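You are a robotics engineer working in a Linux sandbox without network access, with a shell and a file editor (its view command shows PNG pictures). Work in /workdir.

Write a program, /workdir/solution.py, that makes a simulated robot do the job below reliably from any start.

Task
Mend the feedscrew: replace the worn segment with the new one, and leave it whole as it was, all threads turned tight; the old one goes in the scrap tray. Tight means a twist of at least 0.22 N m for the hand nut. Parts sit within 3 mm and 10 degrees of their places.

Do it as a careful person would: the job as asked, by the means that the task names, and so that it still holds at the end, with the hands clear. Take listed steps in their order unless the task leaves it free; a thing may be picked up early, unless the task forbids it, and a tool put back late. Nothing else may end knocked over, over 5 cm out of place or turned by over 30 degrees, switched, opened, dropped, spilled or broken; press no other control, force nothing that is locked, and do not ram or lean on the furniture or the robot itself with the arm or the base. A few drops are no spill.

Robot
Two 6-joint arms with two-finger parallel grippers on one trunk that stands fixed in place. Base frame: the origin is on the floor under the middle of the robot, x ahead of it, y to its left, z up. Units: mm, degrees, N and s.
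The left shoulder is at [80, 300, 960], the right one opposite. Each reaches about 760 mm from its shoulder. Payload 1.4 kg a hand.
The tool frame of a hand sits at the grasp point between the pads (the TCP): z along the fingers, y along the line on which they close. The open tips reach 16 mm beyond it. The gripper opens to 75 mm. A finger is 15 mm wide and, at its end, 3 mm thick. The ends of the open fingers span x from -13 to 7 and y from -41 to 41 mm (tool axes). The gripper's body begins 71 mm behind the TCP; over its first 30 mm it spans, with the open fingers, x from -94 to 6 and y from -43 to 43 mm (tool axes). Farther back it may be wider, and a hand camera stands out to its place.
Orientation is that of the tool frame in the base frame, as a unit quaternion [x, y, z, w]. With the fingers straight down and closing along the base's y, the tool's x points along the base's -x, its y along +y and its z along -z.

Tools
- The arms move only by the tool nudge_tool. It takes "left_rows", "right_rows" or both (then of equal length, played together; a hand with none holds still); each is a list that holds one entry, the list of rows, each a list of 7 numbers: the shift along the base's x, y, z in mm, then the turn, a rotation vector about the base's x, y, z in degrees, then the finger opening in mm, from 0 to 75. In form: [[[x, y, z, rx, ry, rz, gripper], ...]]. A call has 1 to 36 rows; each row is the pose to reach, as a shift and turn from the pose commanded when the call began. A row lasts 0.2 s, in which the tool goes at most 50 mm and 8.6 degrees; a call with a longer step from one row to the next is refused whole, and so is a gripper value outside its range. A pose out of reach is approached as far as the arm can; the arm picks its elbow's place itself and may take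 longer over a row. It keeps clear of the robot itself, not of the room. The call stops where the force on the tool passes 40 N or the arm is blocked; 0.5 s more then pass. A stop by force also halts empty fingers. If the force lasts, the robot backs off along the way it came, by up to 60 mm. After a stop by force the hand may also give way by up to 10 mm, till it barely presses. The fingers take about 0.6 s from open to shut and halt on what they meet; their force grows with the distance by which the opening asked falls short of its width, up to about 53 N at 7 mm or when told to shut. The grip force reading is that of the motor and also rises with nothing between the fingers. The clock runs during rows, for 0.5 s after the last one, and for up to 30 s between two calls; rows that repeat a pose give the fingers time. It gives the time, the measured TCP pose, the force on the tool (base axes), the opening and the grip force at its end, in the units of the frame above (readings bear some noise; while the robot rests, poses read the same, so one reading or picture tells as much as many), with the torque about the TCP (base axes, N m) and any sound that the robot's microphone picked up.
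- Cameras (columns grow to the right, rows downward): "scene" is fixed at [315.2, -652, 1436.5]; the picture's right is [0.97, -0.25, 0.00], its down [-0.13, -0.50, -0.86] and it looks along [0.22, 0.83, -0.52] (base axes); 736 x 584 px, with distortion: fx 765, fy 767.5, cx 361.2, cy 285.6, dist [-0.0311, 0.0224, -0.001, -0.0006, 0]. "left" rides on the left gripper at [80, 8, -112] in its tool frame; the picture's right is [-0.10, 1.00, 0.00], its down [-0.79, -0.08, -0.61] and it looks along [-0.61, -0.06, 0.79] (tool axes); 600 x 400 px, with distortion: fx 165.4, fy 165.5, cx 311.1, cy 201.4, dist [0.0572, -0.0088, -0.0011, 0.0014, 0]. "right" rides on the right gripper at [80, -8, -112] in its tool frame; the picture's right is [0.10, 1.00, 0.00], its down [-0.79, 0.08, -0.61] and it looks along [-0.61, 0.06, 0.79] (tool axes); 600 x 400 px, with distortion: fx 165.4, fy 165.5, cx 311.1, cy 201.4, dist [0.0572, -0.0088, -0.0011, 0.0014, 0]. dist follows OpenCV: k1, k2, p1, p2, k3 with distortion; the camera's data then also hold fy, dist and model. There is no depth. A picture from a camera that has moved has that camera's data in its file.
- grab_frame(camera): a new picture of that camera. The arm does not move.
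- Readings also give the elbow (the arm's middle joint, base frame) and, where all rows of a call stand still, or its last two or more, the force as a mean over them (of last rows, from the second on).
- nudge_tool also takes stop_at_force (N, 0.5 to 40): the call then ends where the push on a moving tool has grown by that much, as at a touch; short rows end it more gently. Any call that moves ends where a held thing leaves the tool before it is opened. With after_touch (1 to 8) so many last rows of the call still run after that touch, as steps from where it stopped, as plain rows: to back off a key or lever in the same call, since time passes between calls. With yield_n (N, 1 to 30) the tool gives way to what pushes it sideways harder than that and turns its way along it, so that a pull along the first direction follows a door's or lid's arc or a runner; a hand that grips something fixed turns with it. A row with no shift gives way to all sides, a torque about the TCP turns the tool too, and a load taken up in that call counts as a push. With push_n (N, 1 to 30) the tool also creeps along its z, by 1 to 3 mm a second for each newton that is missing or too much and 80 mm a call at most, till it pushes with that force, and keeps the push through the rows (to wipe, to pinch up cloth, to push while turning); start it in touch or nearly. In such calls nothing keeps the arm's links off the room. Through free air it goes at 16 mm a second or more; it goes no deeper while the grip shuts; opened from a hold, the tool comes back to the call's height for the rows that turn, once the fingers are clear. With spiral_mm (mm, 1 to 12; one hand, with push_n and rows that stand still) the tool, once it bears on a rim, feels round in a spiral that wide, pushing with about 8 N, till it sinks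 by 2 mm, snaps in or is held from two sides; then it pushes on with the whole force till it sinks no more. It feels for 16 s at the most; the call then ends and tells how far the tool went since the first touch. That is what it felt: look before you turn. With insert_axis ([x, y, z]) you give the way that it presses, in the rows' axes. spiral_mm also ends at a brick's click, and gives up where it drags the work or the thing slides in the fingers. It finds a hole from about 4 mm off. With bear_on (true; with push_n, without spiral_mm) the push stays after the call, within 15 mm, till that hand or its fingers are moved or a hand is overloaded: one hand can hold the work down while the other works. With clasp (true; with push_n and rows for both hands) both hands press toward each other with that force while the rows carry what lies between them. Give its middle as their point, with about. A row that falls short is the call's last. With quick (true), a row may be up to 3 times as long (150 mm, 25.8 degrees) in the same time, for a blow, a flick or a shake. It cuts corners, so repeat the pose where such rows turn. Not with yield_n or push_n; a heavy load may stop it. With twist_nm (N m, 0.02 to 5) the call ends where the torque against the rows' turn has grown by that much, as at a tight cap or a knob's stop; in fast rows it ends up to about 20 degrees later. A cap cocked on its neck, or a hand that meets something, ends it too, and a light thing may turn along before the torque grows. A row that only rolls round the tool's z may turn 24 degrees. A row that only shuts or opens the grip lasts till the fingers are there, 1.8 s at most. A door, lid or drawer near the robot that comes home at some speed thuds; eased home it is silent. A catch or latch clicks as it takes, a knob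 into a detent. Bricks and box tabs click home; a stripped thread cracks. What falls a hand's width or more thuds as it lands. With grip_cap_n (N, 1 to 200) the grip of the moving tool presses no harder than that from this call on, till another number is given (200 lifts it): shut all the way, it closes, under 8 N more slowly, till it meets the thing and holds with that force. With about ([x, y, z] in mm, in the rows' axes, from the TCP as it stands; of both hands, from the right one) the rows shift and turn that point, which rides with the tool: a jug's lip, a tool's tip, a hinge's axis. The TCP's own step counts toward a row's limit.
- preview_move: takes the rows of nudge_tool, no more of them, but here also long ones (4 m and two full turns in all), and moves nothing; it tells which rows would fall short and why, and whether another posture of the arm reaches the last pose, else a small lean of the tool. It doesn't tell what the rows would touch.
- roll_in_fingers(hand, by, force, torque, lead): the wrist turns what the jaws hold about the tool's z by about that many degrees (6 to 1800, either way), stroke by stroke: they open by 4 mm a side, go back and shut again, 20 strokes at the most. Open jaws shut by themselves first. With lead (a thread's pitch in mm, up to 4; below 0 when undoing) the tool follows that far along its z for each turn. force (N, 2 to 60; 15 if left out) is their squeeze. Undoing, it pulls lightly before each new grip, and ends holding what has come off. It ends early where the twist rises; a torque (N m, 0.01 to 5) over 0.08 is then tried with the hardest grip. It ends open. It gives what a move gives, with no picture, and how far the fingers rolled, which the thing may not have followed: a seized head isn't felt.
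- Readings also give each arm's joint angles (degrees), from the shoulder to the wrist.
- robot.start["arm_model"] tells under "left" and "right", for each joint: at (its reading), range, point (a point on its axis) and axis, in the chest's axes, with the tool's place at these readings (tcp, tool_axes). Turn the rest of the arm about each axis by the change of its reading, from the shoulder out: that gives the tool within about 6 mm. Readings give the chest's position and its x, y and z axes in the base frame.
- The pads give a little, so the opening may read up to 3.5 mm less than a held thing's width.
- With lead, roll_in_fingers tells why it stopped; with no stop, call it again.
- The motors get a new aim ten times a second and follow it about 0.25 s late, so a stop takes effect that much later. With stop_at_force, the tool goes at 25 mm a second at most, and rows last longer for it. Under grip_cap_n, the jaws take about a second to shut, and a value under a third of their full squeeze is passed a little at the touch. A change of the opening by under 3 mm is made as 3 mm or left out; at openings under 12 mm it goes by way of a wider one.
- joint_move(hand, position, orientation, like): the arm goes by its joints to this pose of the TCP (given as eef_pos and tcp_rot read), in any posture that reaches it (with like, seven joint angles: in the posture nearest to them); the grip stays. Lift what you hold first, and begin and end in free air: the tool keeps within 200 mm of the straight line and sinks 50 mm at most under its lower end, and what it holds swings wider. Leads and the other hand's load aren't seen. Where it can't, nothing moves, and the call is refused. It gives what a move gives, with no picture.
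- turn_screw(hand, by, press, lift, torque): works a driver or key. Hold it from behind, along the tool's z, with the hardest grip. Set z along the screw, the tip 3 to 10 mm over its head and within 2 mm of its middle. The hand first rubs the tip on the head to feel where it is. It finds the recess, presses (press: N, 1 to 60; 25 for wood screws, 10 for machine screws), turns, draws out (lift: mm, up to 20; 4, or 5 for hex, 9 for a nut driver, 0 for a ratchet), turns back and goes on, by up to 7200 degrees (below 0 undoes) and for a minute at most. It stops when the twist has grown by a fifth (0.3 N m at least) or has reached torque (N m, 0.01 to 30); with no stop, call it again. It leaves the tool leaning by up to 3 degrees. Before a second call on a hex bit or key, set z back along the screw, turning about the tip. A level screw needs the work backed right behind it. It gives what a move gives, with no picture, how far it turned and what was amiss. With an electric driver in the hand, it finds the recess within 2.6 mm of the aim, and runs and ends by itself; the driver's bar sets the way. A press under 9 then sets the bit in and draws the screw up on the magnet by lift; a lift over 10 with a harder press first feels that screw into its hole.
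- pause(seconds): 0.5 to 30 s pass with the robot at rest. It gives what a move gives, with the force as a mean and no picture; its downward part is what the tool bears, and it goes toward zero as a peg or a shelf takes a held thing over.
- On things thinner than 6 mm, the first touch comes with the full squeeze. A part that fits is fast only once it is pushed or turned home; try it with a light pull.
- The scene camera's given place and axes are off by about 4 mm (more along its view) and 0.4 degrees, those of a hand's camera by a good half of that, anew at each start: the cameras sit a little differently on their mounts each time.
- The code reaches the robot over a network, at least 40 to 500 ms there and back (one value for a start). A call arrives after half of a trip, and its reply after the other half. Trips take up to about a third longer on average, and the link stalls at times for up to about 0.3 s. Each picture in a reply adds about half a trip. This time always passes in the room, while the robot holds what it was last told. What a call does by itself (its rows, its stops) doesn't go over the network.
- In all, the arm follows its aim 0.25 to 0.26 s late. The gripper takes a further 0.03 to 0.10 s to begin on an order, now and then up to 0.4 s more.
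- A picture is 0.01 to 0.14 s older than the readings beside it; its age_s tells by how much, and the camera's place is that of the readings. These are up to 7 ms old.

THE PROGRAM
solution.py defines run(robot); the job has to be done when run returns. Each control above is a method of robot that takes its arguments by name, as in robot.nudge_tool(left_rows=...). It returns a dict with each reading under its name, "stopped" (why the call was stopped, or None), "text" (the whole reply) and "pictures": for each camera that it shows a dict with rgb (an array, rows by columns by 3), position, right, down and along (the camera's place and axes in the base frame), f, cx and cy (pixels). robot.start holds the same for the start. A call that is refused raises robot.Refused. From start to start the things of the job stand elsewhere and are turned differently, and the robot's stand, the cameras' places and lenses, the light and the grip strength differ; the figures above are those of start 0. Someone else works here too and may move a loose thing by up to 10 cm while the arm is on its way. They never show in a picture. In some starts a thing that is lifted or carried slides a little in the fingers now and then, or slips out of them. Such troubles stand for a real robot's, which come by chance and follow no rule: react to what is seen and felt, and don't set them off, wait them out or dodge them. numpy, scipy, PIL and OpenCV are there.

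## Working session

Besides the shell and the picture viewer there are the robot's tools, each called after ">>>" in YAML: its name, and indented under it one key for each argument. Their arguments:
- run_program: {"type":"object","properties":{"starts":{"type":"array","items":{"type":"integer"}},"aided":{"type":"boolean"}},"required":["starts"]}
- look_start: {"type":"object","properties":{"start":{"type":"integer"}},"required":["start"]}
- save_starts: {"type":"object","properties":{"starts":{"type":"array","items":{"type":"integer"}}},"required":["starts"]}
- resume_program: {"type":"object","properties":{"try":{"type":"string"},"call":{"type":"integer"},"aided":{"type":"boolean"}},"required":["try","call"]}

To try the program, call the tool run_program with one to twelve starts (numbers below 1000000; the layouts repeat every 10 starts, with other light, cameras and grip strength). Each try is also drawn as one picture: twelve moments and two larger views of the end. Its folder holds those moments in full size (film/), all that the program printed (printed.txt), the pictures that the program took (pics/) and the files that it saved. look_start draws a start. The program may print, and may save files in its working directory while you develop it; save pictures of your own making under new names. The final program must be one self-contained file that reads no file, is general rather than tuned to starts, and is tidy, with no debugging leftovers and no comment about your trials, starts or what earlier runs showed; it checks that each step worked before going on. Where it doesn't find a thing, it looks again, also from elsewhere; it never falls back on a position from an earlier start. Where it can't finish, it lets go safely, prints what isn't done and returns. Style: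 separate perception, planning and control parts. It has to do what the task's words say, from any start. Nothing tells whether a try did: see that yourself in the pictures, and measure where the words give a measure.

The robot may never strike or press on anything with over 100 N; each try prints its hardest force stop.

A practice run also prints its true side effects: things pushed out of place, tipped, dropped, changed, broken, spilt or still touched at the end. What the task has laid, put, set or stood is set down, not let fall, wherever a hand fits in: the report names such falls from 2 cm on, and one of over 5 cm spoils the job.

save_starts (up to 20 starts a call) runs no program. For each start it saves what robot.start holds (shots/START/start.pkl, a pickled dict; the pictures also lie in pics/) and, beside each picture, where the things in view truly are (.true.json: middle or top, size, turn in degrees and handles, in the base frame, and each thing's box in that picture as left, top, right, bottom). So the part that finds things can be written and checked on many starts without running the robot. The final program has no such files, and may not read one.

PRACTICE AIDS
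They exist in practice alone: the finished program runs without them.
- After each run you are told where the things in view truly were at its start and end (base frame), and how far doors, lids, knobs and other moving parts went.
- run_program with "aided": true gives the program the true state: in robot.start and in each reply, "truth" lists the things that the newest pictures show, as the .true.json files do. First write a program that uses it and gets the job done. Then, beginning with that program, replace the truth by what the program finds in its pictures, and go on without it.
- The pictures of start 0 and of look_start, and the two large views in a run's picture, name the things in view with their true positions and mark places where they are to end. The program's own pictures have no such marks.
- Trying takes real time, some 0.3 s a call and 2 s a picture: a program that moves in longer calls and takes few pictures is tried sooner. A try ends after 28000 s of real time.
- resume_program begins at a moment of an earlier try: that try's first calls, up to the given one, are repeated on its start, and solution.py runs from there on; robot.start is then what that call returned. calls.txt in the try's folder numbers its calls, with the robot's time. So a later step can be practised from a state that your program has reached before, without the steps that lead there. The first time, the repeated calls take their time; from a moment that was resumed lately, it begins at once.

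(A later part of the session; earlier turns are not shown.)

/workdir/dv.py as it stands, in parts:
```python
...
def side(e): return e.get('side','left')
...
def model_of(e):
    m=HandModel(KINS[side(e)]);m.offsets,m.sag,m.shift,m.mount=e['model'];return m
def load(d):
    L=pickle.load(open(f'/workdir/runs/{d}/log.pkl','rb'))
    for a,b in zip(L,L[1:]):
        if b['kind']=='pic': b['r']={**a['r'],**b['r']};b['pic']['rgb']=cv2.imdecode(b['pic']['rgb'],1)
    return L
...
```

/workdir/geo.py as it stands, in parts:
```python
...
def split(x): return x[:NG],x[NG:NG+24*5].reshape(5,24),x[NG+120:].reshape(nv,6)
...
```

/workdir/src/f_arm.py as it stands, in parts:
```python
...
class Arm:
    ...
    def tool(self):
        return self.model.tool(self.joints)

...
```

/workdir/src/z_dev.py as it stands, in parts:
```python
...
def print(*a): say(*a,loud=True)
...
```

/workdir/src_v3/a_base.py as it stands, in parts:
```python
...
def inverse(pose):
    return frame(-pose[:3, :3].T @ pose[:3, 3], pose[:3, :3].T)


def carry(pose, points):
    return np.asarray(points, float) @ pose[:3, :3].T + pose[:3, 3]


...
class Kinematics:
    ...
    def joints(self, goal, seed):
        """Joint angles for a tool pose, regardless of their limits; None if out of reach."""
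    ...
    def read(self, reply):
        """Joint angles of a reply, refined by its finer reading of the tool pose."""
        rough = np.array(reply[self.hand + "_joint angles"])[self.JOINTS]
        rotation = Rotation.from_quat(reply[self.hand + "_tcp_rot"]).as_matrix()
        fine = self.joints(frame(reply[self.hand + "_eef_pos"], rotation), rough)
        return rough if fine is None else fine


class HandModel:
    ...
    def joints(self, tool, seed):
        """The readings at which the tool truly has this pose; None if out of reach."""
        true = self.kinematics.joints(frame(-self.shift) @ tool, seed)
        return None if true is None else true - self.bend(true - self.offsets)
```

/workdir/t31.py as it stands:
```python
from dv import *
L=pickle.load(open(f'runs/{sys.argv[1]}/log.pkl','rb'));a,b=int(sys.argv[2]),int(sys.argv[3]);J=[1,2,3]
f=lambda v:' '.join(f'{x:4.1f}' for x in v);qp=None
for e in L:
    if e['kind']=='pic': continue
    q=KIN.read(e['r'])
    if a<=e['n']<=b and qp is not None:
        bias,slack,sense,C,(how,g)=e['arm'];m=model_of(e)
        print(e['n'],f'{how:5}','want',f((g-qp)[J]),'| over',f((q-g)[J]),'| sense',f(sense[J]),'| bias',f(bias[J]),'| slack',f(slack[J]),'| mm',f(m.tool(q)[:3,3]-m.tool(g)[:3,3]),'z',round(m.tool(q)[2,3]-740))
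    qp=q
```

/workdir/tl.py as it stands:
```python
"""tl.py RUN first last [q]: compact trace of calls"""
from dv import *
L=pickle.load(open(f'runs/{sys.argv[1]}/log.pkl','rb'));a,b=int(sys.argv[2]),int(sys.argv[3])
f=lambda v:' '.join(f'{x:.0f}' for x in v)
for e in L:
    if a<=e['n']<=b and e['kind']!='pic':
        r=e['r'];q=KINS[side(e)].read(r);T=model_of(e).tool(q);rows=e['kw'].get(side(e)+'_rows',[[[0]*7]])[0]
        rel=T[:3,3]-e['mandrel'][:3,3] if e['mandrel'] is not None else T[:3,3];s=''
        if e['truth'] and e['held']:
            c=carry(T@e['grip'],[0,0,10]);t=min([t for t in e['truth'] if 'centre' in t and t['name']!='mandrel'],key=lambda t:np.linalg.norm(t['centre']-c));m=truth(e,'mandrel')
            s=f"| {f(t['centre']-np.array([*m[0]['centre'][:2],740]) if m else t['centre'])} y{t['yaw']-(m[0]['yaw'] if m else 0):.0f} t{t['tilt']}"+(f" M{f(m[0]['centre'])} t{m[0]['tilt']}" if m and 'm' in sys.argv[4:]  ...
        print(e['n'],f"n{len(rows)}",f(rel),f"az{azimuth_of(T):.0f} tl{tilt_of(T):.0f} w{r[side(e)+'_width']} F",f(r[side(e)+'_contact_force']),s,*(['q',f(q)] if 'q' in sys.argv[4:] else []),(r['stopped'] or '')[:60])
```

```bash
cd /workdir; sed -n 1,150p src/c_parts.py
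```

```text
# ======================================================================================
# Perception: the loose parts
# ======================================================================================

def flight_radius(angle, height):
    """One right-handed turn of the flight as pictures show it, with its crest half way up at the dot."""
    phase = np.abs(wrap(np.degrees(angle) - 360 * (height / SEGMENT_HEIGHT - 0.5)))
    return np.interp(phase, [0, 25, 75, 135, 180], [27.4, 27.1, 23.1, 19.1, 18.9])


def tray_radius(angle, height):
    x, y = np.cos(angle) / TRAY_HALF[0], np.sin(angle) / TRAY_HALF[1]
    return (x ** 16 + y ** 16) ** (-1 / 16) - 2 * (1 - height / TRAY_RIM)


class Kind:
    """What a kind of thing measures, where it is gripped and how it shows in a picture."""

    keyed = False           # whether its turn about its axis matters
    first_yaws = ()         # the turns from which a fit begins; none if its turn does not show
    tolerance = 0.7         # pixels by which a true edge may differ from the model's
    share_on_shaft = 0.35   # the least share of its edges that shows when it sits on the shaft
    seating = 3.0           # how near its seat it is taken to be home when it sinks no more
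    width_play = 3.0        # by how much the fingers may shut further on a good grip

    def mask(self, view, table):
        """Pixels of its colour, given the table's (light, cool)."""
        raise NotImplementedError

    def edges(self, view, pose, reach):
        raise NotImplementedError

    def turn_to_mark(self, view, pose):
        """By how much a mark on the thing says that the pose must be turned; None if none shows."""
        return None

    def grip_height(self, azimuth):
        """Height of the fingers' lower corner, for a hand at this azimuth in the part's frame."""
        return self.corner_height

    def unsteadiness(self, azimuth):
        """How poor a grip from this azimuth is, as the swing of the hand that a good one is worth."""
        return 0.0

    def roll(self, width, azimuth):
        """Angle by which the part has rolled about the hand's heading, as the opening tells."""
        return 0.0


class Segment(Kind):
    radius, height, mask_height, full_count = 27.0, SEGMENT_HEIGHT, 14.0, 60
    width, width_play, corner_height = 52.6, 1.6, 0.5
    share_on_shaft, seating = 0.42, 6.0
    solid = slices(flight_radius, 0, SEGMENT_HEIGHT, 24)
    keyed = True
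    first_yaws = range(0, 360, 60)

    def mask(self, view, table):
        return (view.light < 0.45 * table[0]) & (view.red < 0.55)

    def edges(self, view, pose, reach):
        """From afar edges are sought by the ratio of light, in which the shadow's edge is faint."""
        expected = outline(view, pose, self.solid, 60)
        if reach > 2:
            return expected.snapped(view, view.dark, reach, 0.06)
        return expected.snapped(view, -view.light, reach, 5) + self.dot(view, pose)

    def turn_to_mark(self, view, pose):
        ring = np.array([heading(a) for a in range(0, 360, 3)])
        light = np.max([sample(view.light, view.project(carry(pose, radius * ring + self.height * UP)))
                        for radius in DOT_RADIUS + np.array([-1.5, 0, 1.5])], axis=0)
        weight = np.maximum(light - 0.5 * (light.max() + np.median(light)), 0)
        middle = weight @ ring / max(weight.sum(), 1e-9)
        sharp = light.max() > 1.5 * np.median(light) + 15 and np.linalg.norm(middle) > 0.97
        return bearing(middle) if sharp else None

    @staticmethod
    def low_crest(azimuth):
        """Height of the lower of the two crests on which the pads bear."""
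        return (SEGMENT_HEIGHT * (azimuth + 90) / 360 - 2.5) % (SEGMENT_HEIGHT / 2) + 2.5

    def grip_height(self, azimuth):
        return np.clip(self.low_crest(azimuth) - 7.5, self.corner_height, 6.0)

    def unsteadiness(self, azimuth):
        return 15 * max(abs(self.low_crest(azimuth) - 12) - 3, 0)

    def roll(self, width, azimuth):
        """The pads bear on crests of unlike height, so the side of the lower one sinks."""
        left_crest = (SEGMENT_HEIGHT * (azimuth + 270) / 360 - 2.5) % SEGMENT_HEIGHT
        return np.clip((self.width - width) / 0.3, 0, 12) * (-1 if left_crest < SEGMENT_HEIGHT / 2 else 1)

    @staticmethod
    def dot(view, pose):
        """The white dot as edges that fix both its column and its row, if it shows."""
        place = np.array([DOT_RADIUS, 0, SEGMENT_HEIGHT])
        around = np.mgrid[-5:5.1:0.5, -5:5.1:0.5].reshape(2, -1).T
        pixels = view.project(carry(pose, place + np.c_[around, np.zeros(len(around))]))
        light = sample(view.light, pixels)
        weight = np.maximum(light - 0.5 * (light.max() + np.median(light)), 0)
        steep = -unit(carry(pose, place)) @ pose[:3, 2] > 0.25
        count = 3 if steep and light.max() > 1.6 * np.median(light) + 15 else 0
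        middle = weight @ pixels / max(weight.sum(), 1e-9)
        return Edges(np.tile(place, (2 * count, 1)), np.tile(middle, (2 * count, 1)),
                     np.tile(np.eye(2), (count, 1)))


class WornSegment(Segment):
    keyed = False
    tolerance, share_on_shaft = 1.0, 0.35

    def mask(self, view, table):
        return (view.cool > table[1] + 0.06) & (view.cool < table[1] + 0.4) & (view.light > 0.3 * table[0])

    def edges(self, view, pose, reach):
        found = outline(view, pose, self.solid, 60).snapped(view, view.grey, reach, 0.015)
        return found + self.dot(view, pose) if reach <= 2 else found


class Collar(Kind):
    radius, height, mask_height, full_count = 19.0, COLLAR_HEIGHT, COLLAR_HEIGHT, 60
    width, corner_height, seating = 36.8, 4.0, 4.5
    solid = slices(lambda angle, height: np.full(angle.shape, 19.0), 0, COLLAR_HEIGHT, 9)
    keyed = True

    def mask(self, view, table):
        return (view.cool > table[1] + 0.07) & (view.cool < table[1] + 0.4) & (view.light > 0.55 * table[0])

    def edges(self, view, pose, reach):
        rim = ring_edges(view, pose, self.radius, self.height, 30).snapped(view, view.cool, reach, 0.015)
        bore = ring_edges(view, pose, 8.3, self.height, 20).snapped(view, -view.light, min(reach, 4), 8)
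        sides = outline(view, pose, self.solid, 30).snapped(view, view.light, reach, 6, either=True)
        return rim + bore + sides


class Nut(Kind):
    radius, height, mask_height, full_count = 19.0, 24.0, 17.0, 50
    width, corner_height = 36.3, 4.5
    solid = slices(lambda angle, height: np.full(angle.shape, 18.5), 10.2, 23.5, 8)

    def mask(self, view, table):
        return view.cool > table[1] + 0.6

    def edges(self, view, pose, reach):
        knob = outline(view, pose, self.solid, 40).snapped(view, view.blue, reach, 6)
        if reach > 2 or -unit(carry(pose, self.height * UP)) @ pose[:3, 2] < 0.35:
            return knob
        return knob + ring_edges(view, pose, 4.0, self.height, 16).snapped(view, -view.light, 2, 4)
```

```bash
cd /workdir; python tl.py 039_start54 176 208 m | cut -c1-200; python t31.py 039_start54 158 186 | cut -c1-200
```

```text
176 n10 -85 5 145 az-3 tl48 w74.2 F -2 2 -1  
178 n6 -48 2 74 az-3 tl48 w74.2 F -3 0 1  
179 n6 -7 1 72 az-3 tl48 w74.2 F -3 0 1  
180 n2 -8 1 73 az-3 tl48 w52.0 F -7 -0 4  
181 n4 -9 -1 74 az-3 tl48 w52.0 F -2 2 -6 | 0 -1 72 y2 t0 M517 151 826 t0 
182 n11 -8 -0 75 az-2 tl48 w52.0 F 2 0 -0 | 0 0 73 y2 t1 M518 151 826 t0 
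183 n6 -13 0 78 az-3 tl47 w52.0 F 5 -1 -14 | 0 -1 74 y2 t1 M513 152 827 t1 
184 n11 -13 1 76 az-2 tl47 w52.0 F -1 2 -3 | 0 0 74 y3 t1 M513 152 826 t0 
185 n11 -12 1 77 az-2 tl47 w52.0 F 2 0 -2 | 0 -1 74 y4 t1 M513 153 826 t0 
186 n11 -12 2 78 az-2 tl47 w51.6 F 0 0 -3 | 1 0 76 y4 t1 M513 153 826 t0 
187 n11 -12 3 79 az-3 tl47 w51.2 F 0 -1 -1 | 1 0 76 y3 t1 M513 153 826 t0 
188 n11 -12 3 81 az-2 tl48 w50.8 F 1 -2 -2 | 0 0 78 y3 t1 M513 153 826 t0 
189 n11 -12 2 81 az-3 tl47 w50.6 F 1 -0 -2 | 1 0 77 y3 t1 M513 153 826 t0 
190 n11 -12 2 81 az-3 tl48 w50.2 F 2 -1 -2 | 1 0 77 y3 t1 M513 153 826 t0 
191 n11 -11 2 82 az-2 tl48 w49.8 F 1 -0 -2 | 1 0 79 y3 t2 M513 153 826 t0 
192 n11 -11 2 83 az-3 tl48 w49.6 F 2 -0 -2 | 0 0 79 y3 t2 M513 153 826 t0 
193 n11 -11 3 84 az-3 tl48 w49.2 F 3 -1 -2 | 0 0 80 y3 t2 M513 153 826 t0 
194 n11 -12 2 84 az-3 tl48 w49.2 F 1 -0 -0 | 1 0 80 y3 t2 M513 153 826 t0 
195 n11 -12 2 85 az-3 tl48 w48.8 F 2 -1 -1 | 1 0 81 y3 t1 M513 153 826 t0 
196 n11 -12 2 87 az-3 tl48 w48.8 F 2 0 -3 | 0 0 82 y3 t2 M513 153 826 t0 
197 n11 -12 3 88 az-3 tl48 w48.6 F 1 -1 -1 | 0 0 84 y3 t1 M513 153 826 t0 
198 n11 -12 2 90 az-3 tl48 w48.4 F 1 -2 -2 | 0 0 85 y3 t1 M513 153 826 t0 
199 n11 -12 2 91 az-3 tl48 w48.2 F 1 -0 -2 | 0 0 86 y4 t1 M513 153 826 t0 
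200 n11 -12 3 92 az-3 tl48 w48.0 F 1 -2 -1 | 1 0 87 y3 t1 M513 153 826 t0 
201 n11 -12 3 93 az-3 tl48 w47.8 F 0 -1 -1 | 1 0 88 y3 t1 M513 153 826 t0 
202 n6 -12 4 118 az-4 tl48 w47.8 F -0 0 -4 | 0 0 114 y3 t1 M513 153 826 t0 
203 n11 -12 3 121 az-3 tl48 w47.6 F 2 -2 -1 | 0 0 117 y3 t1 M513 153 826 t0 
204 n11 -12 3 124 az-4 tl48 w47.6 F 1 -1 -2 | 0 0 119 y3 t1 M513 153 826 t0 
205 n11 -12 3 125 az-3 tl48 w47.4 F 2 -1 -1 | -1 0 120 y4 t1 M514 153 826 t0 
206 n5 -12 4 136 az-3 tl47 w47.4 F 2 -0 -6 | 0 0 131 y4 t2 M513 153 826 t0 
207 n11 -12 3 136 az-3 tl48 w47.2 F 2 -0 -1 | -1 0 132 y4 t2 M514 153 826 t0 
208 n6 -14 3 140 az-5 tl45 w47.2 F 7 -1 -11 | 0 0 134 y5 t2 M511 152 826 t0 
159 free  want 16.2  1.2 -17.2 | over  0.3 -0.2 -0.5 | sense  1.0 -1.0 -1.0 | bias -0.2 -0.1 -0.2 | slack  0.9  0.5  0.8 | mm  2.1 -0.5 -0.6 z 101
160 free  want  6.6 -10.9  4.2 | over -0.1  0.6 -0.6 | sense  1.0 -1.0  1.0 | bias -0.2 -0.0 -0.2 | slack  0.9  0.5  0.8 | mm -1.3 -0.9 -1.1 z 101
161 shake want  0.1 -0.6  0.6 | over  0.1  0.1 -0.2 | sense  0.0  0.0  0.0 | bias -0.2 -0.1 -0.1 | slack  0.9  0.6  0.8 | mm  0.1 -0.7 -0.5 z 101
162 grip  want  0.1 -0.1  0.1 | over -0.0  0.0  0.2 | sense  0.0  0.0  0.0 | bias -0.2 -0.1 -0.0 | slack  0.9  0.6  0.8 | mm -0.6  1.0 -0.2 z 101
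163 touch want -0.6 -1.1  2.0 | over  0.5  0.6 -1.0 | sense -1.0 -1.0  1.0 | bias -0.2 -0.1 -0.0 | slack  0.9  0.6  0.8 | mm -0.8 -1.3 -5.7 z 103
164 touch want -2.6 -2.8  5.3 | over  0.6 -0.3  0.3 | sense -1.0 -1.0  1.0 | bias -0.2 -0.1 -0.0 | slack  0.9  0.6  0.8 | mm -0.3 -0.5 -3.2 z 128
165 touch want -2.3 -2.4  4.2 | over  0.0  0.0 -0.1 | sense -1.0 -1.0  1.0 | bias -0.2 -0.1 -0.0 | slack  0.9  0.6  0.8 | mm -0.1 -0.5 -0.5 z 152
166 touch want -1.5 -3.2  4.6 | over  0.1  0.2  0.4 | sense -1.0 -1.0  1.0 | bias -0.2 -0.1 -0.0 | slack  0.9  0.6  0.8 | mm -2.7  0.8 -2.3 z 173
167 touch want -1.1 -3.8  4.2 | over  0.4 -0.2  0.9 | sense -1.0 -1.0  1.0 | bias -0.2 -0.1 -0.0 | slack  0.9  0.6  0.8 | mm -2.4  0.7 -3.3 z 194
168 touch want -0.5 -0.2 -0.4 | over  0.1 -0.1  0.0 | sense -1.0 -1.0 -1.0 | bias -0.2 -0.1 -0.0 | slack  0.9  0.6  0.8 | mm  0.6  0.2  0.0 z 199
169 free  want -14.5 15.8 -0.5 | over -0.4  0.9 -0.2 | sense -1.0  1.0  1.0 | bias -0.2 -0.1 -0.0 | slack  0.9  0.6  0.8 | mm -2.9  1.6 -1.9 z 212
170 free  want -8.9 45.5 -38.6 | over -0.2  0.1  0.6 | sense  1.0  1.0 -1.0 | bias -0.2 -0.2 -0.0 | slack  0.9  0.5  0.8 | mm -2.2 -1.3 -0.6 z 82
172 free  want 16.6  3.9 -20.7 | over  0.2 -0.1 -0.6 | sense  1.0  1.0 -1.0 | bias -0.2 -0.2 -0.1 | slack  0.9  0.5  0.9 | mm  1.7  1.0  0.3 z 23
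173 touch want  2.2  0.3 -2.0 | over -0.8 -0.2 -1.7 | sense  1.0  1.0 -1.0 | bias -0.2 -0.2 -0.0 | slack  0.9  0.5  0.9 | mm  9.7  3.7  7.4 z 23
174 grip  want  0.0 -0.1  0.1 | over -0.1  0.1  0.1 | sense  1.0  1.0 -1.0 | bias -0.2 -0.2 -0.0 | slack  0.9  0.5  0.9 | mm  1.0 -5.6  0.1 z 23
175 free  want -18.1 -4.3 22.2 | over -0.3 -0.0  0.1 | sense -1.0 -1.0  1.0 | bias -0.2 -0.2 -0.0 | slack  0.9  0.5  0.9 | mm  0.3  0.9  1.5 z 90
176 free  want  6.8 -17.8  2.9 | over  0.1 -0.4  0.6 | sense  1.0 -1.0  1.0 | bias -0.2 -0.2 -0.1 | slack  0.8  0.5  0.8 | mm -0.0  0.8 -0.2 z 144
178 free  want 17.9 -2.3 -16.4 | over -0.3  0.0  0.3 | sense  1.0 -1.0 -1.0 | bias -0.2 -0.1 -0.2 | slack  0.8  0.4  0.8 | mm -0.5 -0.2  1.4 z 74
179 free  want  6.0 -10.0  3.5 | over  0.1  0.2 -0.4 | sense  1.0 -1.0  1.0 | bias -0.1 -0.1 -0.2 | slack  0.8  0.4  0.8 | mm  0.2  0.2 -0.8 z 72
180 grip  want  0.0 -0.1  0.1 | over -0.1 -0.1  0.6 | sense  1.0 -1.0  1.0 | bias -0.2 -0.1 -0.2 | slack  0.8  0.4  0.9 | mm -1.1  0.3  0.9 z 73
181 touch want -0.9 -1.0  2.4 | over  0.8  0.6 -1.5 | sense -1.0 -1.0  1.0 | bias -0.2 -0.1 -0.2 | slack  0.8  0.4  0.9 | mm -0.9 -1.8 -6.4 z 75
182 push  want  0.1 -0.5  0.5 | over -0.1  0.1 -0.2 | sense -1.0  1.0 -1.0 | bias -0.2 -0.1 -0.2 | slack  0.8  0.4  0.9 | mm  0.0 -0.8 -0.4 z 75
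183 touch want -4.2 -1.5  5.7 | over  3.2  1.2 -2.8 | sense -1.0 -1.0  1.0 | bias -0.2 -0.1 -0.2 | slack  0.8  0.4  0.9 | mm -5.0 -0.7 -25.1 z 78
184 push  want  0.7 -0.1 -1.9 | over -0.5  0.9  0.2 | sense -1.0  1.0 -1.0 | bias -0.2 -0.1 -0.2 | slack  0.8  0.4  0.9 | mm -4.8  0.3 -2.0 z 76
185 push  want  0.7 -0.8 -0.4 | over -0.6  0.6  0.7 | sense -1.0  1.0 -1.0 | bias -0.2 -0.1 -0.2 | slack  0.8  0.4  0.9 | mm -4.3  0.4 -0.5 z 77
186 push  want  0.5 -0.6 -0.7 | over -0.5 -0.1  1.8 | sense -1.0  1.0 -1.0 | bias -0.2 -0.1 -0.2 | slack  0.8  0.4  0.9 | mm -3.8  1.5  0.7 z 78
```

```bash
cd /workdir; cat > t32.py <<'E'
"""t32.py RUNNO: shakes before each grip on the table; slide lengths"""
from dv import *
import glob
for d in sorted(glob.glob(f'runs/{sys.argv[1]}_*')):
    L=[e for e in pickle.load(open(d+'/log.pkl','rb')) if e['kind']!='pic'];out=[]
    for i,e in enumerate(L[:-1]):
        if e['held'] is None and L[i+1]['held'] is not None:
            k=i-1;n=0
            while len(L[k]['kw'].get(side(L[k])+'_rows',[[]])[0])==9: n+=1;k-=1
            p=L[i-1];T=model_of(p).tool(KINS[side(p)].read(p['r']))
            G=L[i+1]['grip'];corner=carry(inverse(G),[7,0,16])
            F=p['r'][side(p)+'_contact_force']
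            out.append(f"{L[i+1]['held'][:3]}{'T' if T[2,3]<775 else 'S'}:{n},c{corner[2]:.1f},F{F[2]:.0f}")
    print(d[5:],' '.join(out))
E
python t32.py 039; python t32.py 030
```

```text
039_start50 hanS:0,c5.2,F-0 endS:0,c5.1,F-1 segS:0,c2.7,F-1 segS:0,c2.3,F0 worS:0,c2.2,F1 newT:5,c2.4,F0 segT:4,c2.5,F-1 segT:0,c2.0,F2 endT:1,c3.8,F-1 hanT:0,c4.6,F3
039_start51 hanS:2,c3.3,F-2 endS:1,c4.6,F-0 segS:0,c1.4,F1 segS:0,c0.7,F1 worS:1,c0.5,F0 newT:0,c1.1,F3 segT:4,c1.0,F0 segT:1,c1.0,F1 endT:0,c2.9,F2 hanT:0,c5.1,F2
039_start52 hanS:1,c4.4,F-1 endS:0,c5.0,F-1 segS:0,c6.8,F0 segS:0,c6.2,F0 worS:4,c6.3,F-1 newT:0,c1.5,F4 segT:1,c6.5,F1 segT:1,c5.8,F-1 endT:1,c4.7,F0 hanT:2,c3.8,F1
039_start53 hanS:0,c6.0,F-1 endS:0,c5.2,F-1 segS:3,c5.2,F1 segS:1,c6.7,F1 worS:2,c5.2,F0 newT:1,c5.9,F-2 segT:0,c5.5,F2 segT:1,c4.7,F1 endT:0,c4.8,F2 hanT:1,c4.7,F0
039_start54 hanS:0,c5.3,F-1 endS:0,c4.9,F-0 segS:0,c1.6,F2 segS:1,c0.1,F-1 worS:0,c0.9,F1 worS:0,c0.4,F0 newT:5,c3.1,F12 newT:5,c4.0,F12 newT:5,c4.5,F11 segT:5,c4.6,F14 segT:5,c3.8,F5 endT:2,c2.6,F-0 hanT:0,c4.2,F2
039_start55 hanS:0,c5.7,F-1 endS:0,c5.5,F0 segS:0,c1.9,F-0 segS:0,c1.7,F1 worS:0,c1.4,F1 newT:0,c1.5,F6 segT:4,c1.7,F2 segT:0,c1.7,F1 endT:1,c5.0,F1 hanT:0,c5.0,F2 worT:2,c5.1,F-0
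039_start56 hanS:0,c4.4,F-0 endS:1,c3.2,F-1 segS:0,c1.4,F-0 segS:1,c1.3,F-0 worS:1,c1.1,F-2 newT:0,c1.8,F3 segT:5,c2.8,F2 segT:5,c2.5,F10 endT:4,c5.0,F0 hanT:0,c3.8,F1
039_start57 hanS:2,c3.3,F0 endS:1,c4.4,F-0 segS:0,c6.9,F-1 segS:2,c6.7,F-0 worS:1,c5.9,F-1 newT:2,c6.8,F-2 segT:0,c4.8,F2 segT:0,c6.1,F2 endT:1,c5.2,F-0 hanT:0,c4.9,F1
039_start58 hanS:0,c5.2,F-1 endS:1,c4.1,F0 endS:1,c3.3,F0 endS:0,c4.0,F-1 segS:0,c1.6,F-1 segS:0,c1.7,F0 worS:1,c1.3,F0 newT:5,c2.5,F2 segT:5,c3.0,F1 segT:5,c3.4,F3 endT:3,c4.1,F-0 hanT:0,c3.4,F2 worT:1,c4.6,F-0
039_start59 hanS:2,c5.1,F-2 endS:3,c3.4,F0 segS:0,c6.1,F-1 segS:1,c5.9,F1 worS:1,c6.0,F0 newT:0,c5.7,F3 segT:1,c6.4,F-2 segT:2,c5.8,F1 endT:5,c3.0,F2 hanT:0,c5.6,F2
030_start40 hanS:0,c4.8,F-2 endS:0,c4.8,F-1 segS:1,c2.3,F0 segS:1,c0.9,F0 worS:0,c2.5,F2 newT:0,c0.5,F2 newT:2,c0.3,F0 newT:0,c2.4,F3 segT:1,c2.8,F1 segT:0,c1.9,F2 endT:3,c5.7,F-1 hanT:0,c4.0,F2
030_start41 hanS:1,c3.3,F-1 endS:0,c5.6,F-1 segS:0,c0.8,F0 segS:0,c1.7,F1 worS:0,c0.6,F2 newT:1,c1.2,F-1 segT:0,c0.9,F1 segT:1,c1.9,F0 endT:0,c3.2,F3 hanT:0,c4.0,F1
030_start42 hanS:1,c3.2,F-1 endS:1,c4.5,F-0 segS:0,c6.5,F-1 segS:1,c6.8,F-3 worS:0,c5.4,F2 newT:0,c0.6,F2 segT:3,c3.6,F0 segT:0,c6.3,F2 endT:1,c3.0,F1 endT:3,c5.8,F0 hanT:3,c3.1,F-1
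030_start43 hanS:2,c3.4,F2 endS:0,c4.6,F-0 segS:2,c6.1,F-1 segS:2,c6.9,F0 worS:0,c6.2,F2 newT:1,c6.8,F2 segT:1,c5.6,F1 segT:1,c6.7,F1 endT:1,c4.5,F-0 hanT:0,c4.0,F1
030_start44 hanS:0,c5.6,F-1 endS:2,c3.3,F-0 segS:1,c-0.1,F-1 segS:1,c0.1,F0 worS:0,c-0.1,F1 newT:0,c0.5,F2 segT:0,c0.2,F2 segT:0,c0.8,F2 segT:0,c-0.0,F3 endT:0,c4.5,F2 hanT:0,c4.8,F1
030_start45 hanS:0,c4.0,F-1 endS:1,c4.0,F-1 segS:0,c1.4,F0 segS:0,c1.8,F-0 worS:0,c0.7,F1 newT:0,c1.7,F4 segT:0,c1.0,F1 segT:0,c1.1,F2 segT:0,c1.2,F4 segT:3,c1.9,F-1 endT:0,c1.8,F2 hanT:0,c3.8,F1 worT:2,c4.9,F-0
030_start46 hanS:0,c4.3,F-0 endS:0,c4.9,F-0 segS:0,c0.6,F-1 segS:1,c1.0,F-1 worS:0,c0.9,F2 newT:1,c1.3,F-0 segT:0,c1.0,F2 segT:0,c1.4,F2 endT:0,c3.3,F2 hanT:1,c3.9,F-0
030_start47 hanS:0,c3.8,F-1 endS:0,c3.7,F-0 segS:3,c6.6,F0 segS:0,c6.4,F-0 worS:1,c6.6,F-1 newT:3,c8.3,F-3 segT:0,c6.6,F2 segT:2,c5.8,F0 endT:1,c3.8,F-1 hanT:1,c4.0,F-2
030_start48 hanS:0,c4.2,F-1 endS:0,c5.2,F-0 segS:0,c2.0,F-0 segS:3,c0.1,F-1 worS:0,c1.0,F0 newT:0,c1.6,F4 newT:3,c1.4,F2 segT:0,c1.4,F2 segT:0,c1.5,F3 segT:0,c0.5,F3 endT:0,c3.5,F6 hanT:3,c4.3,F-0 worT:2,c4.8,F-0
030_start49 hanS:0,c5.0,F-1 endS:0,c5.0,F-1 segS:2,c5.4,F0 segS:1,c5.3,F0 worS:0,c6.1,F1 newT:0,c5.6,F3 segT:0,c6.7,F2 segT:3,c4.4,F-1 endT:0,c5.0,F2 hanT:0,c4.8,F2
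```

```bash
cd /workdir; cat runs/039_start53/printed.txt | cut -c1-250; python tl.py 039_start53 121 128 q | cut -c1-200; grep -n "put on\b.*man" runs/039_start53/trace.txt | cut -c1-220; grep "slide\|== " runs/039_start53/trace.txt | cut -c1-100 | tail -22; python t20.py 039 | cut -c1-200
```

```text
124@314   ! None ["left hand out of reach, approached as far as the arm can: row 1 (row 1: the arm can't take that pose from this posture; short by 0"]
414@982  pull up True (2.8, 0.5) 157.3
423@998 DONE
122 n5 -11 154 31 az-12 tl35 w36.0 F 1 0 4 | -5 154 13 y245 t3 q 12 28 127 -15 89 -1 
123 n6 -5 153 31 az-12 tl37 w36.0 F -2 0 6 | 2 153 13 y245 t4 q 12 29 127 -17 89 -1 
124 n2 -5 153 32 az-12 tl37 w58.0 F -2 -0 -0 | 2 153 12 y244 t0 q 12 29 127 -17 89 -1 
125 n6 -13 155 85 az-12 tl38 w58.0 F 0 0 -3  q 12 18 127 -7 89 -1 
126 n8 -76 44 190 az-29 tl35 w75.0 F 2 -1 -2  q 31 4 115 21 90 1 
128 n5 -39 22 163 az-30 tl35 w75.0 F -6 4 -1  q 31 15 109 17 90 0 
39:229@512  put on [('man', 826, -77), ('seg', 782, -77), ('seg', 810, -83)]
48:254@560  put on [('man', 826, -77), ('seg', 782, -77), ('seg', 810, -83), ('seg', 839, -80)]
57:281@617  put on [('man', 826, -77), ('seg', 782, -77), ('seg', 810, -83), ('seg', 839, -80), ('seg', 867, -80)]
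66:302@660  put on [('man', 826, -77), ('seg', 782, -77), ('seg', 810, -83), ('seg', 839, -80), ('seg', 867, -80), ('end', 889, -75)]
75:324@700  put on [('man', 826, -77), ('seg', 782, -77), ('seg', 810, -83), ('seg', 839, -80), ('seg', 867, -80), ('end', 889, -75), ('han', 917, 150)]
22@32 == 0 turn the new segment to face the hand
22@32 == 1 undo the hand nut
111@295 == 2 take off the hand nut
125@316 == 3 take off the end collar
140@341 == 4 take off the segment 4
159@376 == 5 take off the segment 3
178@409 == 6 take off the worn segment
200@450 == 7 put on the new segment
227@508  slide to 56 True got 53.4 w 52.8
231@514 == 8 put on the segment 3
252@557  slide to 85 True got 84.5 w 52.5
256@562 == 9 put on the segment 4
279@614  slide to 113 True got 112.6 w 52.8
283@618 == 10 put on the end collar
300@657  slide to 141 True got 141.5 w 35.5
304@661 == 11 put on the hand nut
322@697  slide to 165 True got 162.7 w 36.2
326@701 == 12 tighten the hand nut
419@988 == 13 put the worn segment in the scrap tray
039 50 new s(-0.2, 0.4) e( 0.5, 0.2) t( 0.4, 0.3) n15|seg s(-0.0,-1.2) e(-0.1,-3.2) t(-0.3,-2.0) n11|seg s(-0.9, 0.1) e(-0.6,-2.7) t(-0.5,-1.0) n10|end s(-0.6,-0.5) e( 1.1,-2.0) t( 1.3,-1.1) n4 |han s
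039 51 new s( 0.5, 0.3) e( 2.2,-0.4) t( 1.3, 0.1) n9 |seg s( 0.1, 0.6) e( 1.0,-0.0) t( 0.6,-0.3) n8 |seg s( 0.7,-0.8) e( 0.9, 0.6) t( 0.4,-0.1) n7 |end s(-1.1, 0.5) e( 0.9,-0.8) t( 1.0,-1.3) n5 |han s
039 52 new s(-0.6,-0.0) e(-1.6,-2.1) t(-0.5,-0.2) n37|seg s( 0.5,-0.3) e( 0.3,-0.9) t( 0.4, 0.4) n12|seg s(-0.4, 0.1) e( 1.5,-1.7) t( 1.4,-0.8) n11|end s(-0.2, 0.5) e( 0.2,-1.6) t( 0.5, 0.1) n6 |han s
039 53 new s( 1.5, 0.5) e( 1.3,-0.4) t(-0.2, 0.6) n10|seg s(-0.4,-0.2) e( 2.7,-2.6) t( 2.0,-0.9) n9 |seg s( 0.5,-1.3) e( 1.6,-2.8) t( 0.6,-0.8) n8 |end s(-0.0, 1.0) e( 0.0,-0.3) t( 0.7, 1.2) n6 |han s
039 54 new s(-1.0, 0.5) e( 1.8,-0.4) t( 2.2, 0.1) n10|seg s( 0.5, 0.7) e( 4.9,-0.2) t( 5.6,-0.1) n8 |seg s( 0.5,-0.6) e(-1.6, 0.2) t(-0.5, 1.4) n9 |end s( 0.0, 1.4) e( 0.1,-0.5) t( 1.2, 0.7) n6 |han s
039 55 new s( 0.1, 0.1) e( 1.1,-1.9) t( 0.6,-0.6) n14|seg s( 0.1,-0.0) e( 0.0, 0.1) t( 0.5, 1.2) n10|seg s( 1.0, 0.7) e( 0.8,-1.1) t( 1.2, 0.2) n8 |end s( 1.0, 0.1) e( 0.4,-0.9) t( 0.9, 0.2) n4 |han s
039 56 new s(-1.0,-0.2) e( 0.2, 0.9) t( 0.5, 0.8) n12|seg s( 0.7, 0.7) e(-1.2, 0.9) t(-0.3, 0.6) n10|seg s(-0.7, 0.4) e(-0.5,-1.2) t( 0.4,-1.1) n10|end s(-0.4, 0.5) e( 0.4,-1.1) t( 1.4,-1.3) n4 |han s
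039 57 new s(-0.8, 0.9) e( 1.7, 1.7) t( 1.8, 0.9) n9 |seg s(-0.2, 0.4) e( 2.2,-1.5) t( 1.8,-0.4) n9 |seg s(-0.1, 0.2) e( 2.4,-1.1) t( 2.2,-0.8) n7 |end s( 0.3,-0.2) e(-0.1,-0.4) t( 0.1, 0.9) n5 |han s
039 58 new s( 0.3, 0.0) e(-1.6,-1.4) t(-1.6,-0.7) n16|seg s( 0.2, 0.3) e(-1.8, 0.6) t(-1.2, 1.1) n11|seg s( 0.0, 0.1) e(-1.8, 0.4) t(-1.0, 1.1) n10|end s(-0.3, 0.6) e( 0.8,-0.7) t( 1.2, 0.3) n5 |han s
039 59 new s(-0.8, 0.2) e( 0.4,-1.7) t( 1.6,-0.5) n10|seg s(-0.4,-0.3) e(-1.5,-1.4) t(-0.7,-0.4) n9 |seg s( 0.4, 0.2) e( 0.5,-2.3) t( 1.4,-0.7) n8 |end s(-0.8,-0.6) e(-1.1,-0.2) t( 0.4, 0.7) n6 |han s
```

```bash
cd /workdir; python - <<'E'
from dv import *
import glob,re
seen=0
for f in sorted(glob.glob('runs/0[1-3]*/log.pkl')):
    try: L=pickle.load(open(f,'rb'))
    except Exception: continue
    for e in L:
        if e['kind']!='pic' and 'out of reach' in e['r']['text']:
            l=[x for x in e['r']['text'].split('\n') if 'out of reach' in x]
            rows=e['kw'].get('left_rows') or e['kw'].get('right_rows')
            print(f[5:-8],e['n'],rows and len(rows[0]),l[0][:330])
E
python tl.py 039_start53 209 229 | cut -c1-120
```

```text
025_start32 15 6 left hand out of reach, approached as far as the arm can: row 4 (row 4: the arm would meet the robot's body; short by 8.0 mm and 0.0 degrees)
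025_start32 31 6 left hand out of reach, approached as far as the arm can: row 5 (row 5: the arm would meet the robot's body; short by 11.0 mm and 0.0 degrees)
025_start32 47 6 left hand out of reach, approached as far as the arm can: row 4 (row 4: the arm would meet the robot's body; short by 5.0 mm and 0.0 degrees)
025_start32 63 6 left hand out of reach, approached as far as the arm can: row 5 (row 5: the arm would meet the robot's body; short by 11.0 mm and 0.0 degrees)
025_start32 79 6 left hand out of reach, approached as far as the arm can: row 4 (row 4: the arm would meet the robot's body; short by 4.0 mm and 0.0 degrees)
025_start32 95 6 left hand out of reach, approached as far as the arm can: row 4 (row 4: the arm would meet the robot's body; short by 5.0 mm and 0.0 degrees)
028_start33 29 4 left hand out of reach, approached as far as the arm can: row 1 (row 1: the arm can't take that pose from this posture; short by 10.0 mm and 1.0 degrees)
028_start33 46 4 left hand out of reach, approached as far as the arm can: row 1 (row 1: the arm can't take that pose from this posture; short by 32.0 mm and 3.0 degrees)
036_start103 570 2 left hand out of reach, approached as far as the arm can: row 1 (row 1: the arm can't take that pose from this posture; short by 0.0 mm and 5.0 degrees)
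039_start53 124 2 left hand out of reach, approached as far as the arm can: row 1 (row 1: the arm can't take that pose from this posture; short by 0.0 mm and 3.0 degrees)
210 n6 -10 62 203 az-80 tl48 w52.8 F -1 0 -2 | -9 55 199 y-6 t0 
211 n5 -1 8 202 az-80 tl48 w52.8 F -5 2 -0 | 0 1 198 y-6 t0 
212 n4 -0 8 196 az-80 tl48 w52.8 F -0 0 1 | 1 0 192 y-6 t0 
213 n9 -1 9 194 az-80 tl48 w52.8 F -4 1 -2 | -1 0 190 y-6 t0 
214 n9 -1 8 196 az-80 tl48 w52.8 F -0 -1 -1 | -1 -1 191 y-6 t0 
215 n9 -2 7 196 az-80 tl48 w52.8 F -0 1 -2 | -1 -2 192 y-6 t0 
216 n9 1 6 198 az-80 tl48 w52.8 F 2 -0 -0 | 1 -3 194 y-6 t1 
217 n9 -1 6 197 az-80 tl48 w52.8 F 4 -0 1 | 0 -3 193 y-6 t0 
218 n11 -5 8 184 az-80 tl47 w52.8 F 6 -2 -1 | -4 0 179 y-6 t1 
219 n11 -5 8 174 az-80 tl46 w52.8 F 3 -1 -0 | -4 0 169 y-6 t2 
220 n11 -2 7 166 az-80 tl47 w52.8 F 7 -2 0 | 0 -1 161 y-6 t1 
221 n6 -1 8 146 az-80 tl48 w52.8 F 1 -0 2 | 0 -1 142 y-6 t0 
222 n6 -2 6 126 az-80 tl48 w52.8 F 1 0 3 | 0 -1 122 y-6 t0 
223 n6 -2 7 120 az-80 tl49 w52.8 F -1 2 6 | 0 -1 117 y-6 t1 
224 n6 -2 6 100 az-80 tl48 w52.8 F 2 0 2 | 0 0 96 y-6 t1 
225 n5 -2 7 89 az-80 tl48 w52.8 F 1 1 2 | 0 0 85 y-7 t0 
226 n11 -2 7 84 az-80 tl47 w52.8 F 5 -1 -2 | 0 0 78 y-6 t0 
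227 n11 -2 7 76 az-80 tl48 w52.8 F 5 -1 -1 | 0 0 71 y-6 t0 
228 n2 -3 7 76 az-80 tl47 w74.8 F 4 -1 -1 | 0 0 70 y-6 t0 
229 n6 -15 76 92 az-80 tl48 w74.8 F 3 -1 -2  
```

```bash
cd /workdir; python t31.py 039_start53 119 146 | cut -c1-160; python - <<'E'
from dv import *
L=pickle.load(open('runs/039_start53/log.pkl','rb'))
for e in L:
    if e['n'] in (123,124,125): 
        C=e['arm'][3];q=KIN.read(e['r']);print(e['n'],q,KIN.joints(C,q),C[:3,3],np.round(e['kw']['left_rows'][0][-1],1))
E
grep -h "look.*segment" runs/0{28,29,30,39}_*/trace.txt | grep -v worn | grep -o "yaw [-0-9]*" | sort | uniq -c | sort -k3 -n | tr '\n' ' '; grep "look\|shut" runs/039_start53/trace.txt | cut -c1-110 | tail -13
```

```text
119 free  want -15.4 16.0 -0.4 | over  0.2 -0.1  0.9 | sense -1.0  1.0  1.0 | bias  0.0 -0.3  0.2 | slack  0.8  0.6  0.6 | mm -2.9  0.8 -2.1 z 216
120 free  want 12.2 18.0 -31.7 | over  0.0  0.3  0.1 | sense  1.0  1.0 -1.0 | bias  0.0 -0.3  0.2 | slack  0.8  0.6  0.6 | mm -1.9  0.8 -1.5 z 86
122 free  want  9.9  3.3 -13.5 | over -0.3  0.0 -0.4 | sense  1.0  1.0 -1.0 | bias  0.0 -0.3  0.2 | slack  0.8  0.6  0.6 | mm  1.9 -1.1  2.6 z 32
123 touch want  1.8  0.2 -1.3 | over -1.1 -0.2 -0.8 | sense  1.0  1.0 -1.0 | bias  0.0 -0.3  0.3 | slack  0.8  0.6  0.5 | mm  7.8 -1.6  9.7 z 31
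124 grip  want  0.0 -0.1  0.0 | over -0.2 -0.0  0.1 | sense  1.0  1.0 -1.0 | bias  0.0 -0.3  0.3 | slack  0.8  0.6  0.5 | mm  0.4 -0.6  1.5 z 33
125 free  want -10.8 -4.1 14.8 | over  0.0  3.8 -4.4 | sense -1.0 -1.0  1.0 | bias  0.0 -0.3  0.3 | slack  0.8  0.6  0.5 | mm -8.3  2.3 -12.0 z 85
126 free  want -13.1 -12.6 28.2 | over -0.7  0.7 -0.2 | sense -1.0 -1.0  1.0 | bias  0.0 -0.3  0.3 | slack  0.8  0.6  0.5 | mm -2.1  1.2  0.4 z 190
128 free  want 11.1 -6.6 -4.4 | over -0.4  0.3 -0.2 | sense  1.0 -1.0 -1.0 | bias  0.1 -0.4  0.3 | slack  0.8  0.7  0.6 | mm -1.3 -0.6  1.4 z 164
129 free  want  8.6 -11.5  3.1 | over -0.2  0.0  0.1 | sense  1.0 -1.0  1.0 | bias  0.2 -0.4  0.3 | slack  0.8  0.7  0.5 | mm -0.2  0.0  1.3 z 164
130 grip  want  0.0 -0.0  0.0 | over -0.1  0.1 -0.1 | sense  1.0 -1.0  1.0 | bias  0.2 -0.4  0.3 | slack  0.8  0.7  0.5 | mm  0.5  0.9  0.3 z 164
131 touch want -0.4 -1.3  1.8 | over  0.3  0.4 -0.4 | sense -1.0 -1.0  1.0 | bias  0.2 -0.4  0.3 | slack  0.8  0.7  0.5 | mm -0.4  0.3 -3.4 z 168
132 touch want -1.4 -3.9  5.1 | over  0.6 -0.3  0.3 | sense -1.0 -1.0  1.0 | bias  0.2 -0.4  0.3 | slack  0.8  0.7  0.5 | mm -0.4 -0.2 -3.3 z 190
133 touch want -1.0 -1.8  2.2 | over  0.5 -0.1  0.5 | sense -1.0 -1.0  1.0 | bias  0.2 -0.4  0.3 | slack  0.8  0.7  0.5 | mm -1.1  0.7 -4.2 z 201
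134 free  want -15.4 16.0 -0.4 | over  0.3 -0.3  0.9 | sense -1.0  1.0  1.0 | bias  0.2 -0.4  0.3 | slack  0.8  0.7  0.5 | mm -1.9  0.9 -1.7 z 214
135 free  want 33.9 -17.5 -18.4 | over -0.3  0.5 -0.3 | sense  1.0 -1.0  1.0 | bias  0.2 -0.4  0.3 | slack  0.8  0.7  0.5 | mm -0.9 -0.5  0.5 z 88
137 free  want  7.0  2.8 -9.6 | over -0.2  1.0 -0.3 | sense  1.0  1.0 -1.0 | bias  0.2 -0.5  0.4 | slack  0.9  0.8  0.6 | mm -4.6  0.1 -3.2 z 25
138 touch want  1.1 -0.8 -0.9 | over -0.1 -0.3  0.6 | sense  1.0 -1.0 -1.0 | bias  0.2 -0.6  0.4 | slack  0.9  0.7  0.5 | mm  0.1 -0.9  2.0 z 23
139 grip  want  0.0 -0.1  0.0 | over -0.0  0.1 -0.7 | sense  1.0 -1.0 -1.0 | bias  0.2 -0.6  0.4 | slack  0.9  0.7  0.5 | mm  1.5 -0.5  0.4 z 23
140 free  want -7.5 -3.5 11.0 | over -0.2  0.4 -0.0 | sense -1.0 -1.0  1.0 | bias  0.2 -0.6  0.4 | slack  0.9  0.7  0.5 | mm -1.5  0.5 -0.5 z 87
141 free  want -32.6 21.7 14.4 | over -0.1 -0.2  0.2 | sense -1.0  1.0  1.0 | bias  0.2 -0.6  0.4 | slack  0.9  0.7  0.5 | mm  0.3  0.4  1.1 z 191
143 free  want 11.2 -0.8 -11.0 | over  0.2 -0.1 -0.2 | sense  1.0 -1.0 -1.0 | bias  0.2 -0.6  0.4 | slack  0.9  0.7  0.5 | mm  1.0 -0.1 -0.4 z 136
144 free  want  7.0 -10.2  2.8 | over  0.1 -0.5  0.3 | sense  1.0 -1.0  1.0 | bias  0.2 -0.6  0.4 | slack  0.8  0.7  0.5 | mm  1.5 -1.0  2.0 z 138
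145 shake want -0.1  0.5 -0.3 | over  0.1  0.2 -0.2 | sense  0.0  0.0  0.0 | bias  0.2 -0.5  0.3 | slack  0.8  0.7  0.5 | mm -0.4 -0.2 -1.8 z 135
146 shake want -0.1 -0.2  0.2 | over  0.1  0.2 -0.0 | sense  0.0  0.0  0.0 | bias  0.1 -0.6  0.4 | slack  0.8  0.7  0.5 | mm -0.9  1.2 -1.9 z 134
123 [ 12.1  28.9 127.3 -17.1  88.7  -1. ] [ 12.4  29.4 127.7 -15.   89.3  -0.6] [463.7 209.6 771.5] [-0.6  1.5 -8.3 -0.2  0.2 -0.6  0. ]
124 [ 12.2  28.7 127.3 -16.9  88.8  -0.9] [ 12.   30.9 127.9 -16.6  88.5  -1.3] [463.1 211.1 763.2] [ 0.   0.   0.   0.   0.   0.  58.3]
125 [ 12.   18.  127.   -6.5  88.7  -1. ] [ 11.9  29.6 127.6 -17.2  88.4  -1.2] [472.  209.1 774.9] [ 8.5 -1.8 82.  -0.4 -1.8  0.  58.3]
      2 yaw -179       1 yaw -178       1 yaw -39       1 yaw -4       1 yaw -2       7 yaw -1      20 yaw 0      24 yaw -0      29 yaw 1      13 yaw 2       6 yaw 3       4 yaw 4       2 yaw 6       6 yaw 122       2 yaw 179 185@422  shut worn segment True w 52.8 az -20 u 16.3
195@442  look scrap tray True [ 537.  -131.7] err [-1.  -0.7 -0.2] yaw -89 tilt 0
202@455  look new segment True [328.1 148.3] err [-1.9  1.3  0.4] yaw 6 tilt 0
206@463  shut new segment True w 52.8 az 0 u 13.9
233@517  look segment 3 True [383.1 266.8] err [-3.9  2.8  0.2] yaw 3 tilt 0
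236@522  shut segment 3 True w 52.5 az -0 u 16.1
258@566  look segment 4 True [481.2 323.3] err [-3.8  2.3 -1.2] yaw 2 tilt 0
262@574  shut segment 4 True w 52.8 az -0 u 16.0
285@623  look end collar True [587.4 187.3] err [-3.6  2.3 -1.1] yaw -2 tilt 0
288@628  shut end collar True w 35.5 az 0 u 3.7
306@664  look hand nut True [482.3 211.1] err [-1.7  2.1 -1.2] yaw 134 tilt 0
310@671  shut hand nut True w 36.2 az -0 u 3.7
421@992  look scrap tray True [ 542.1 -136.2] err [ 4.1 -4.2  3.4] yaw -90 tilt 0
```

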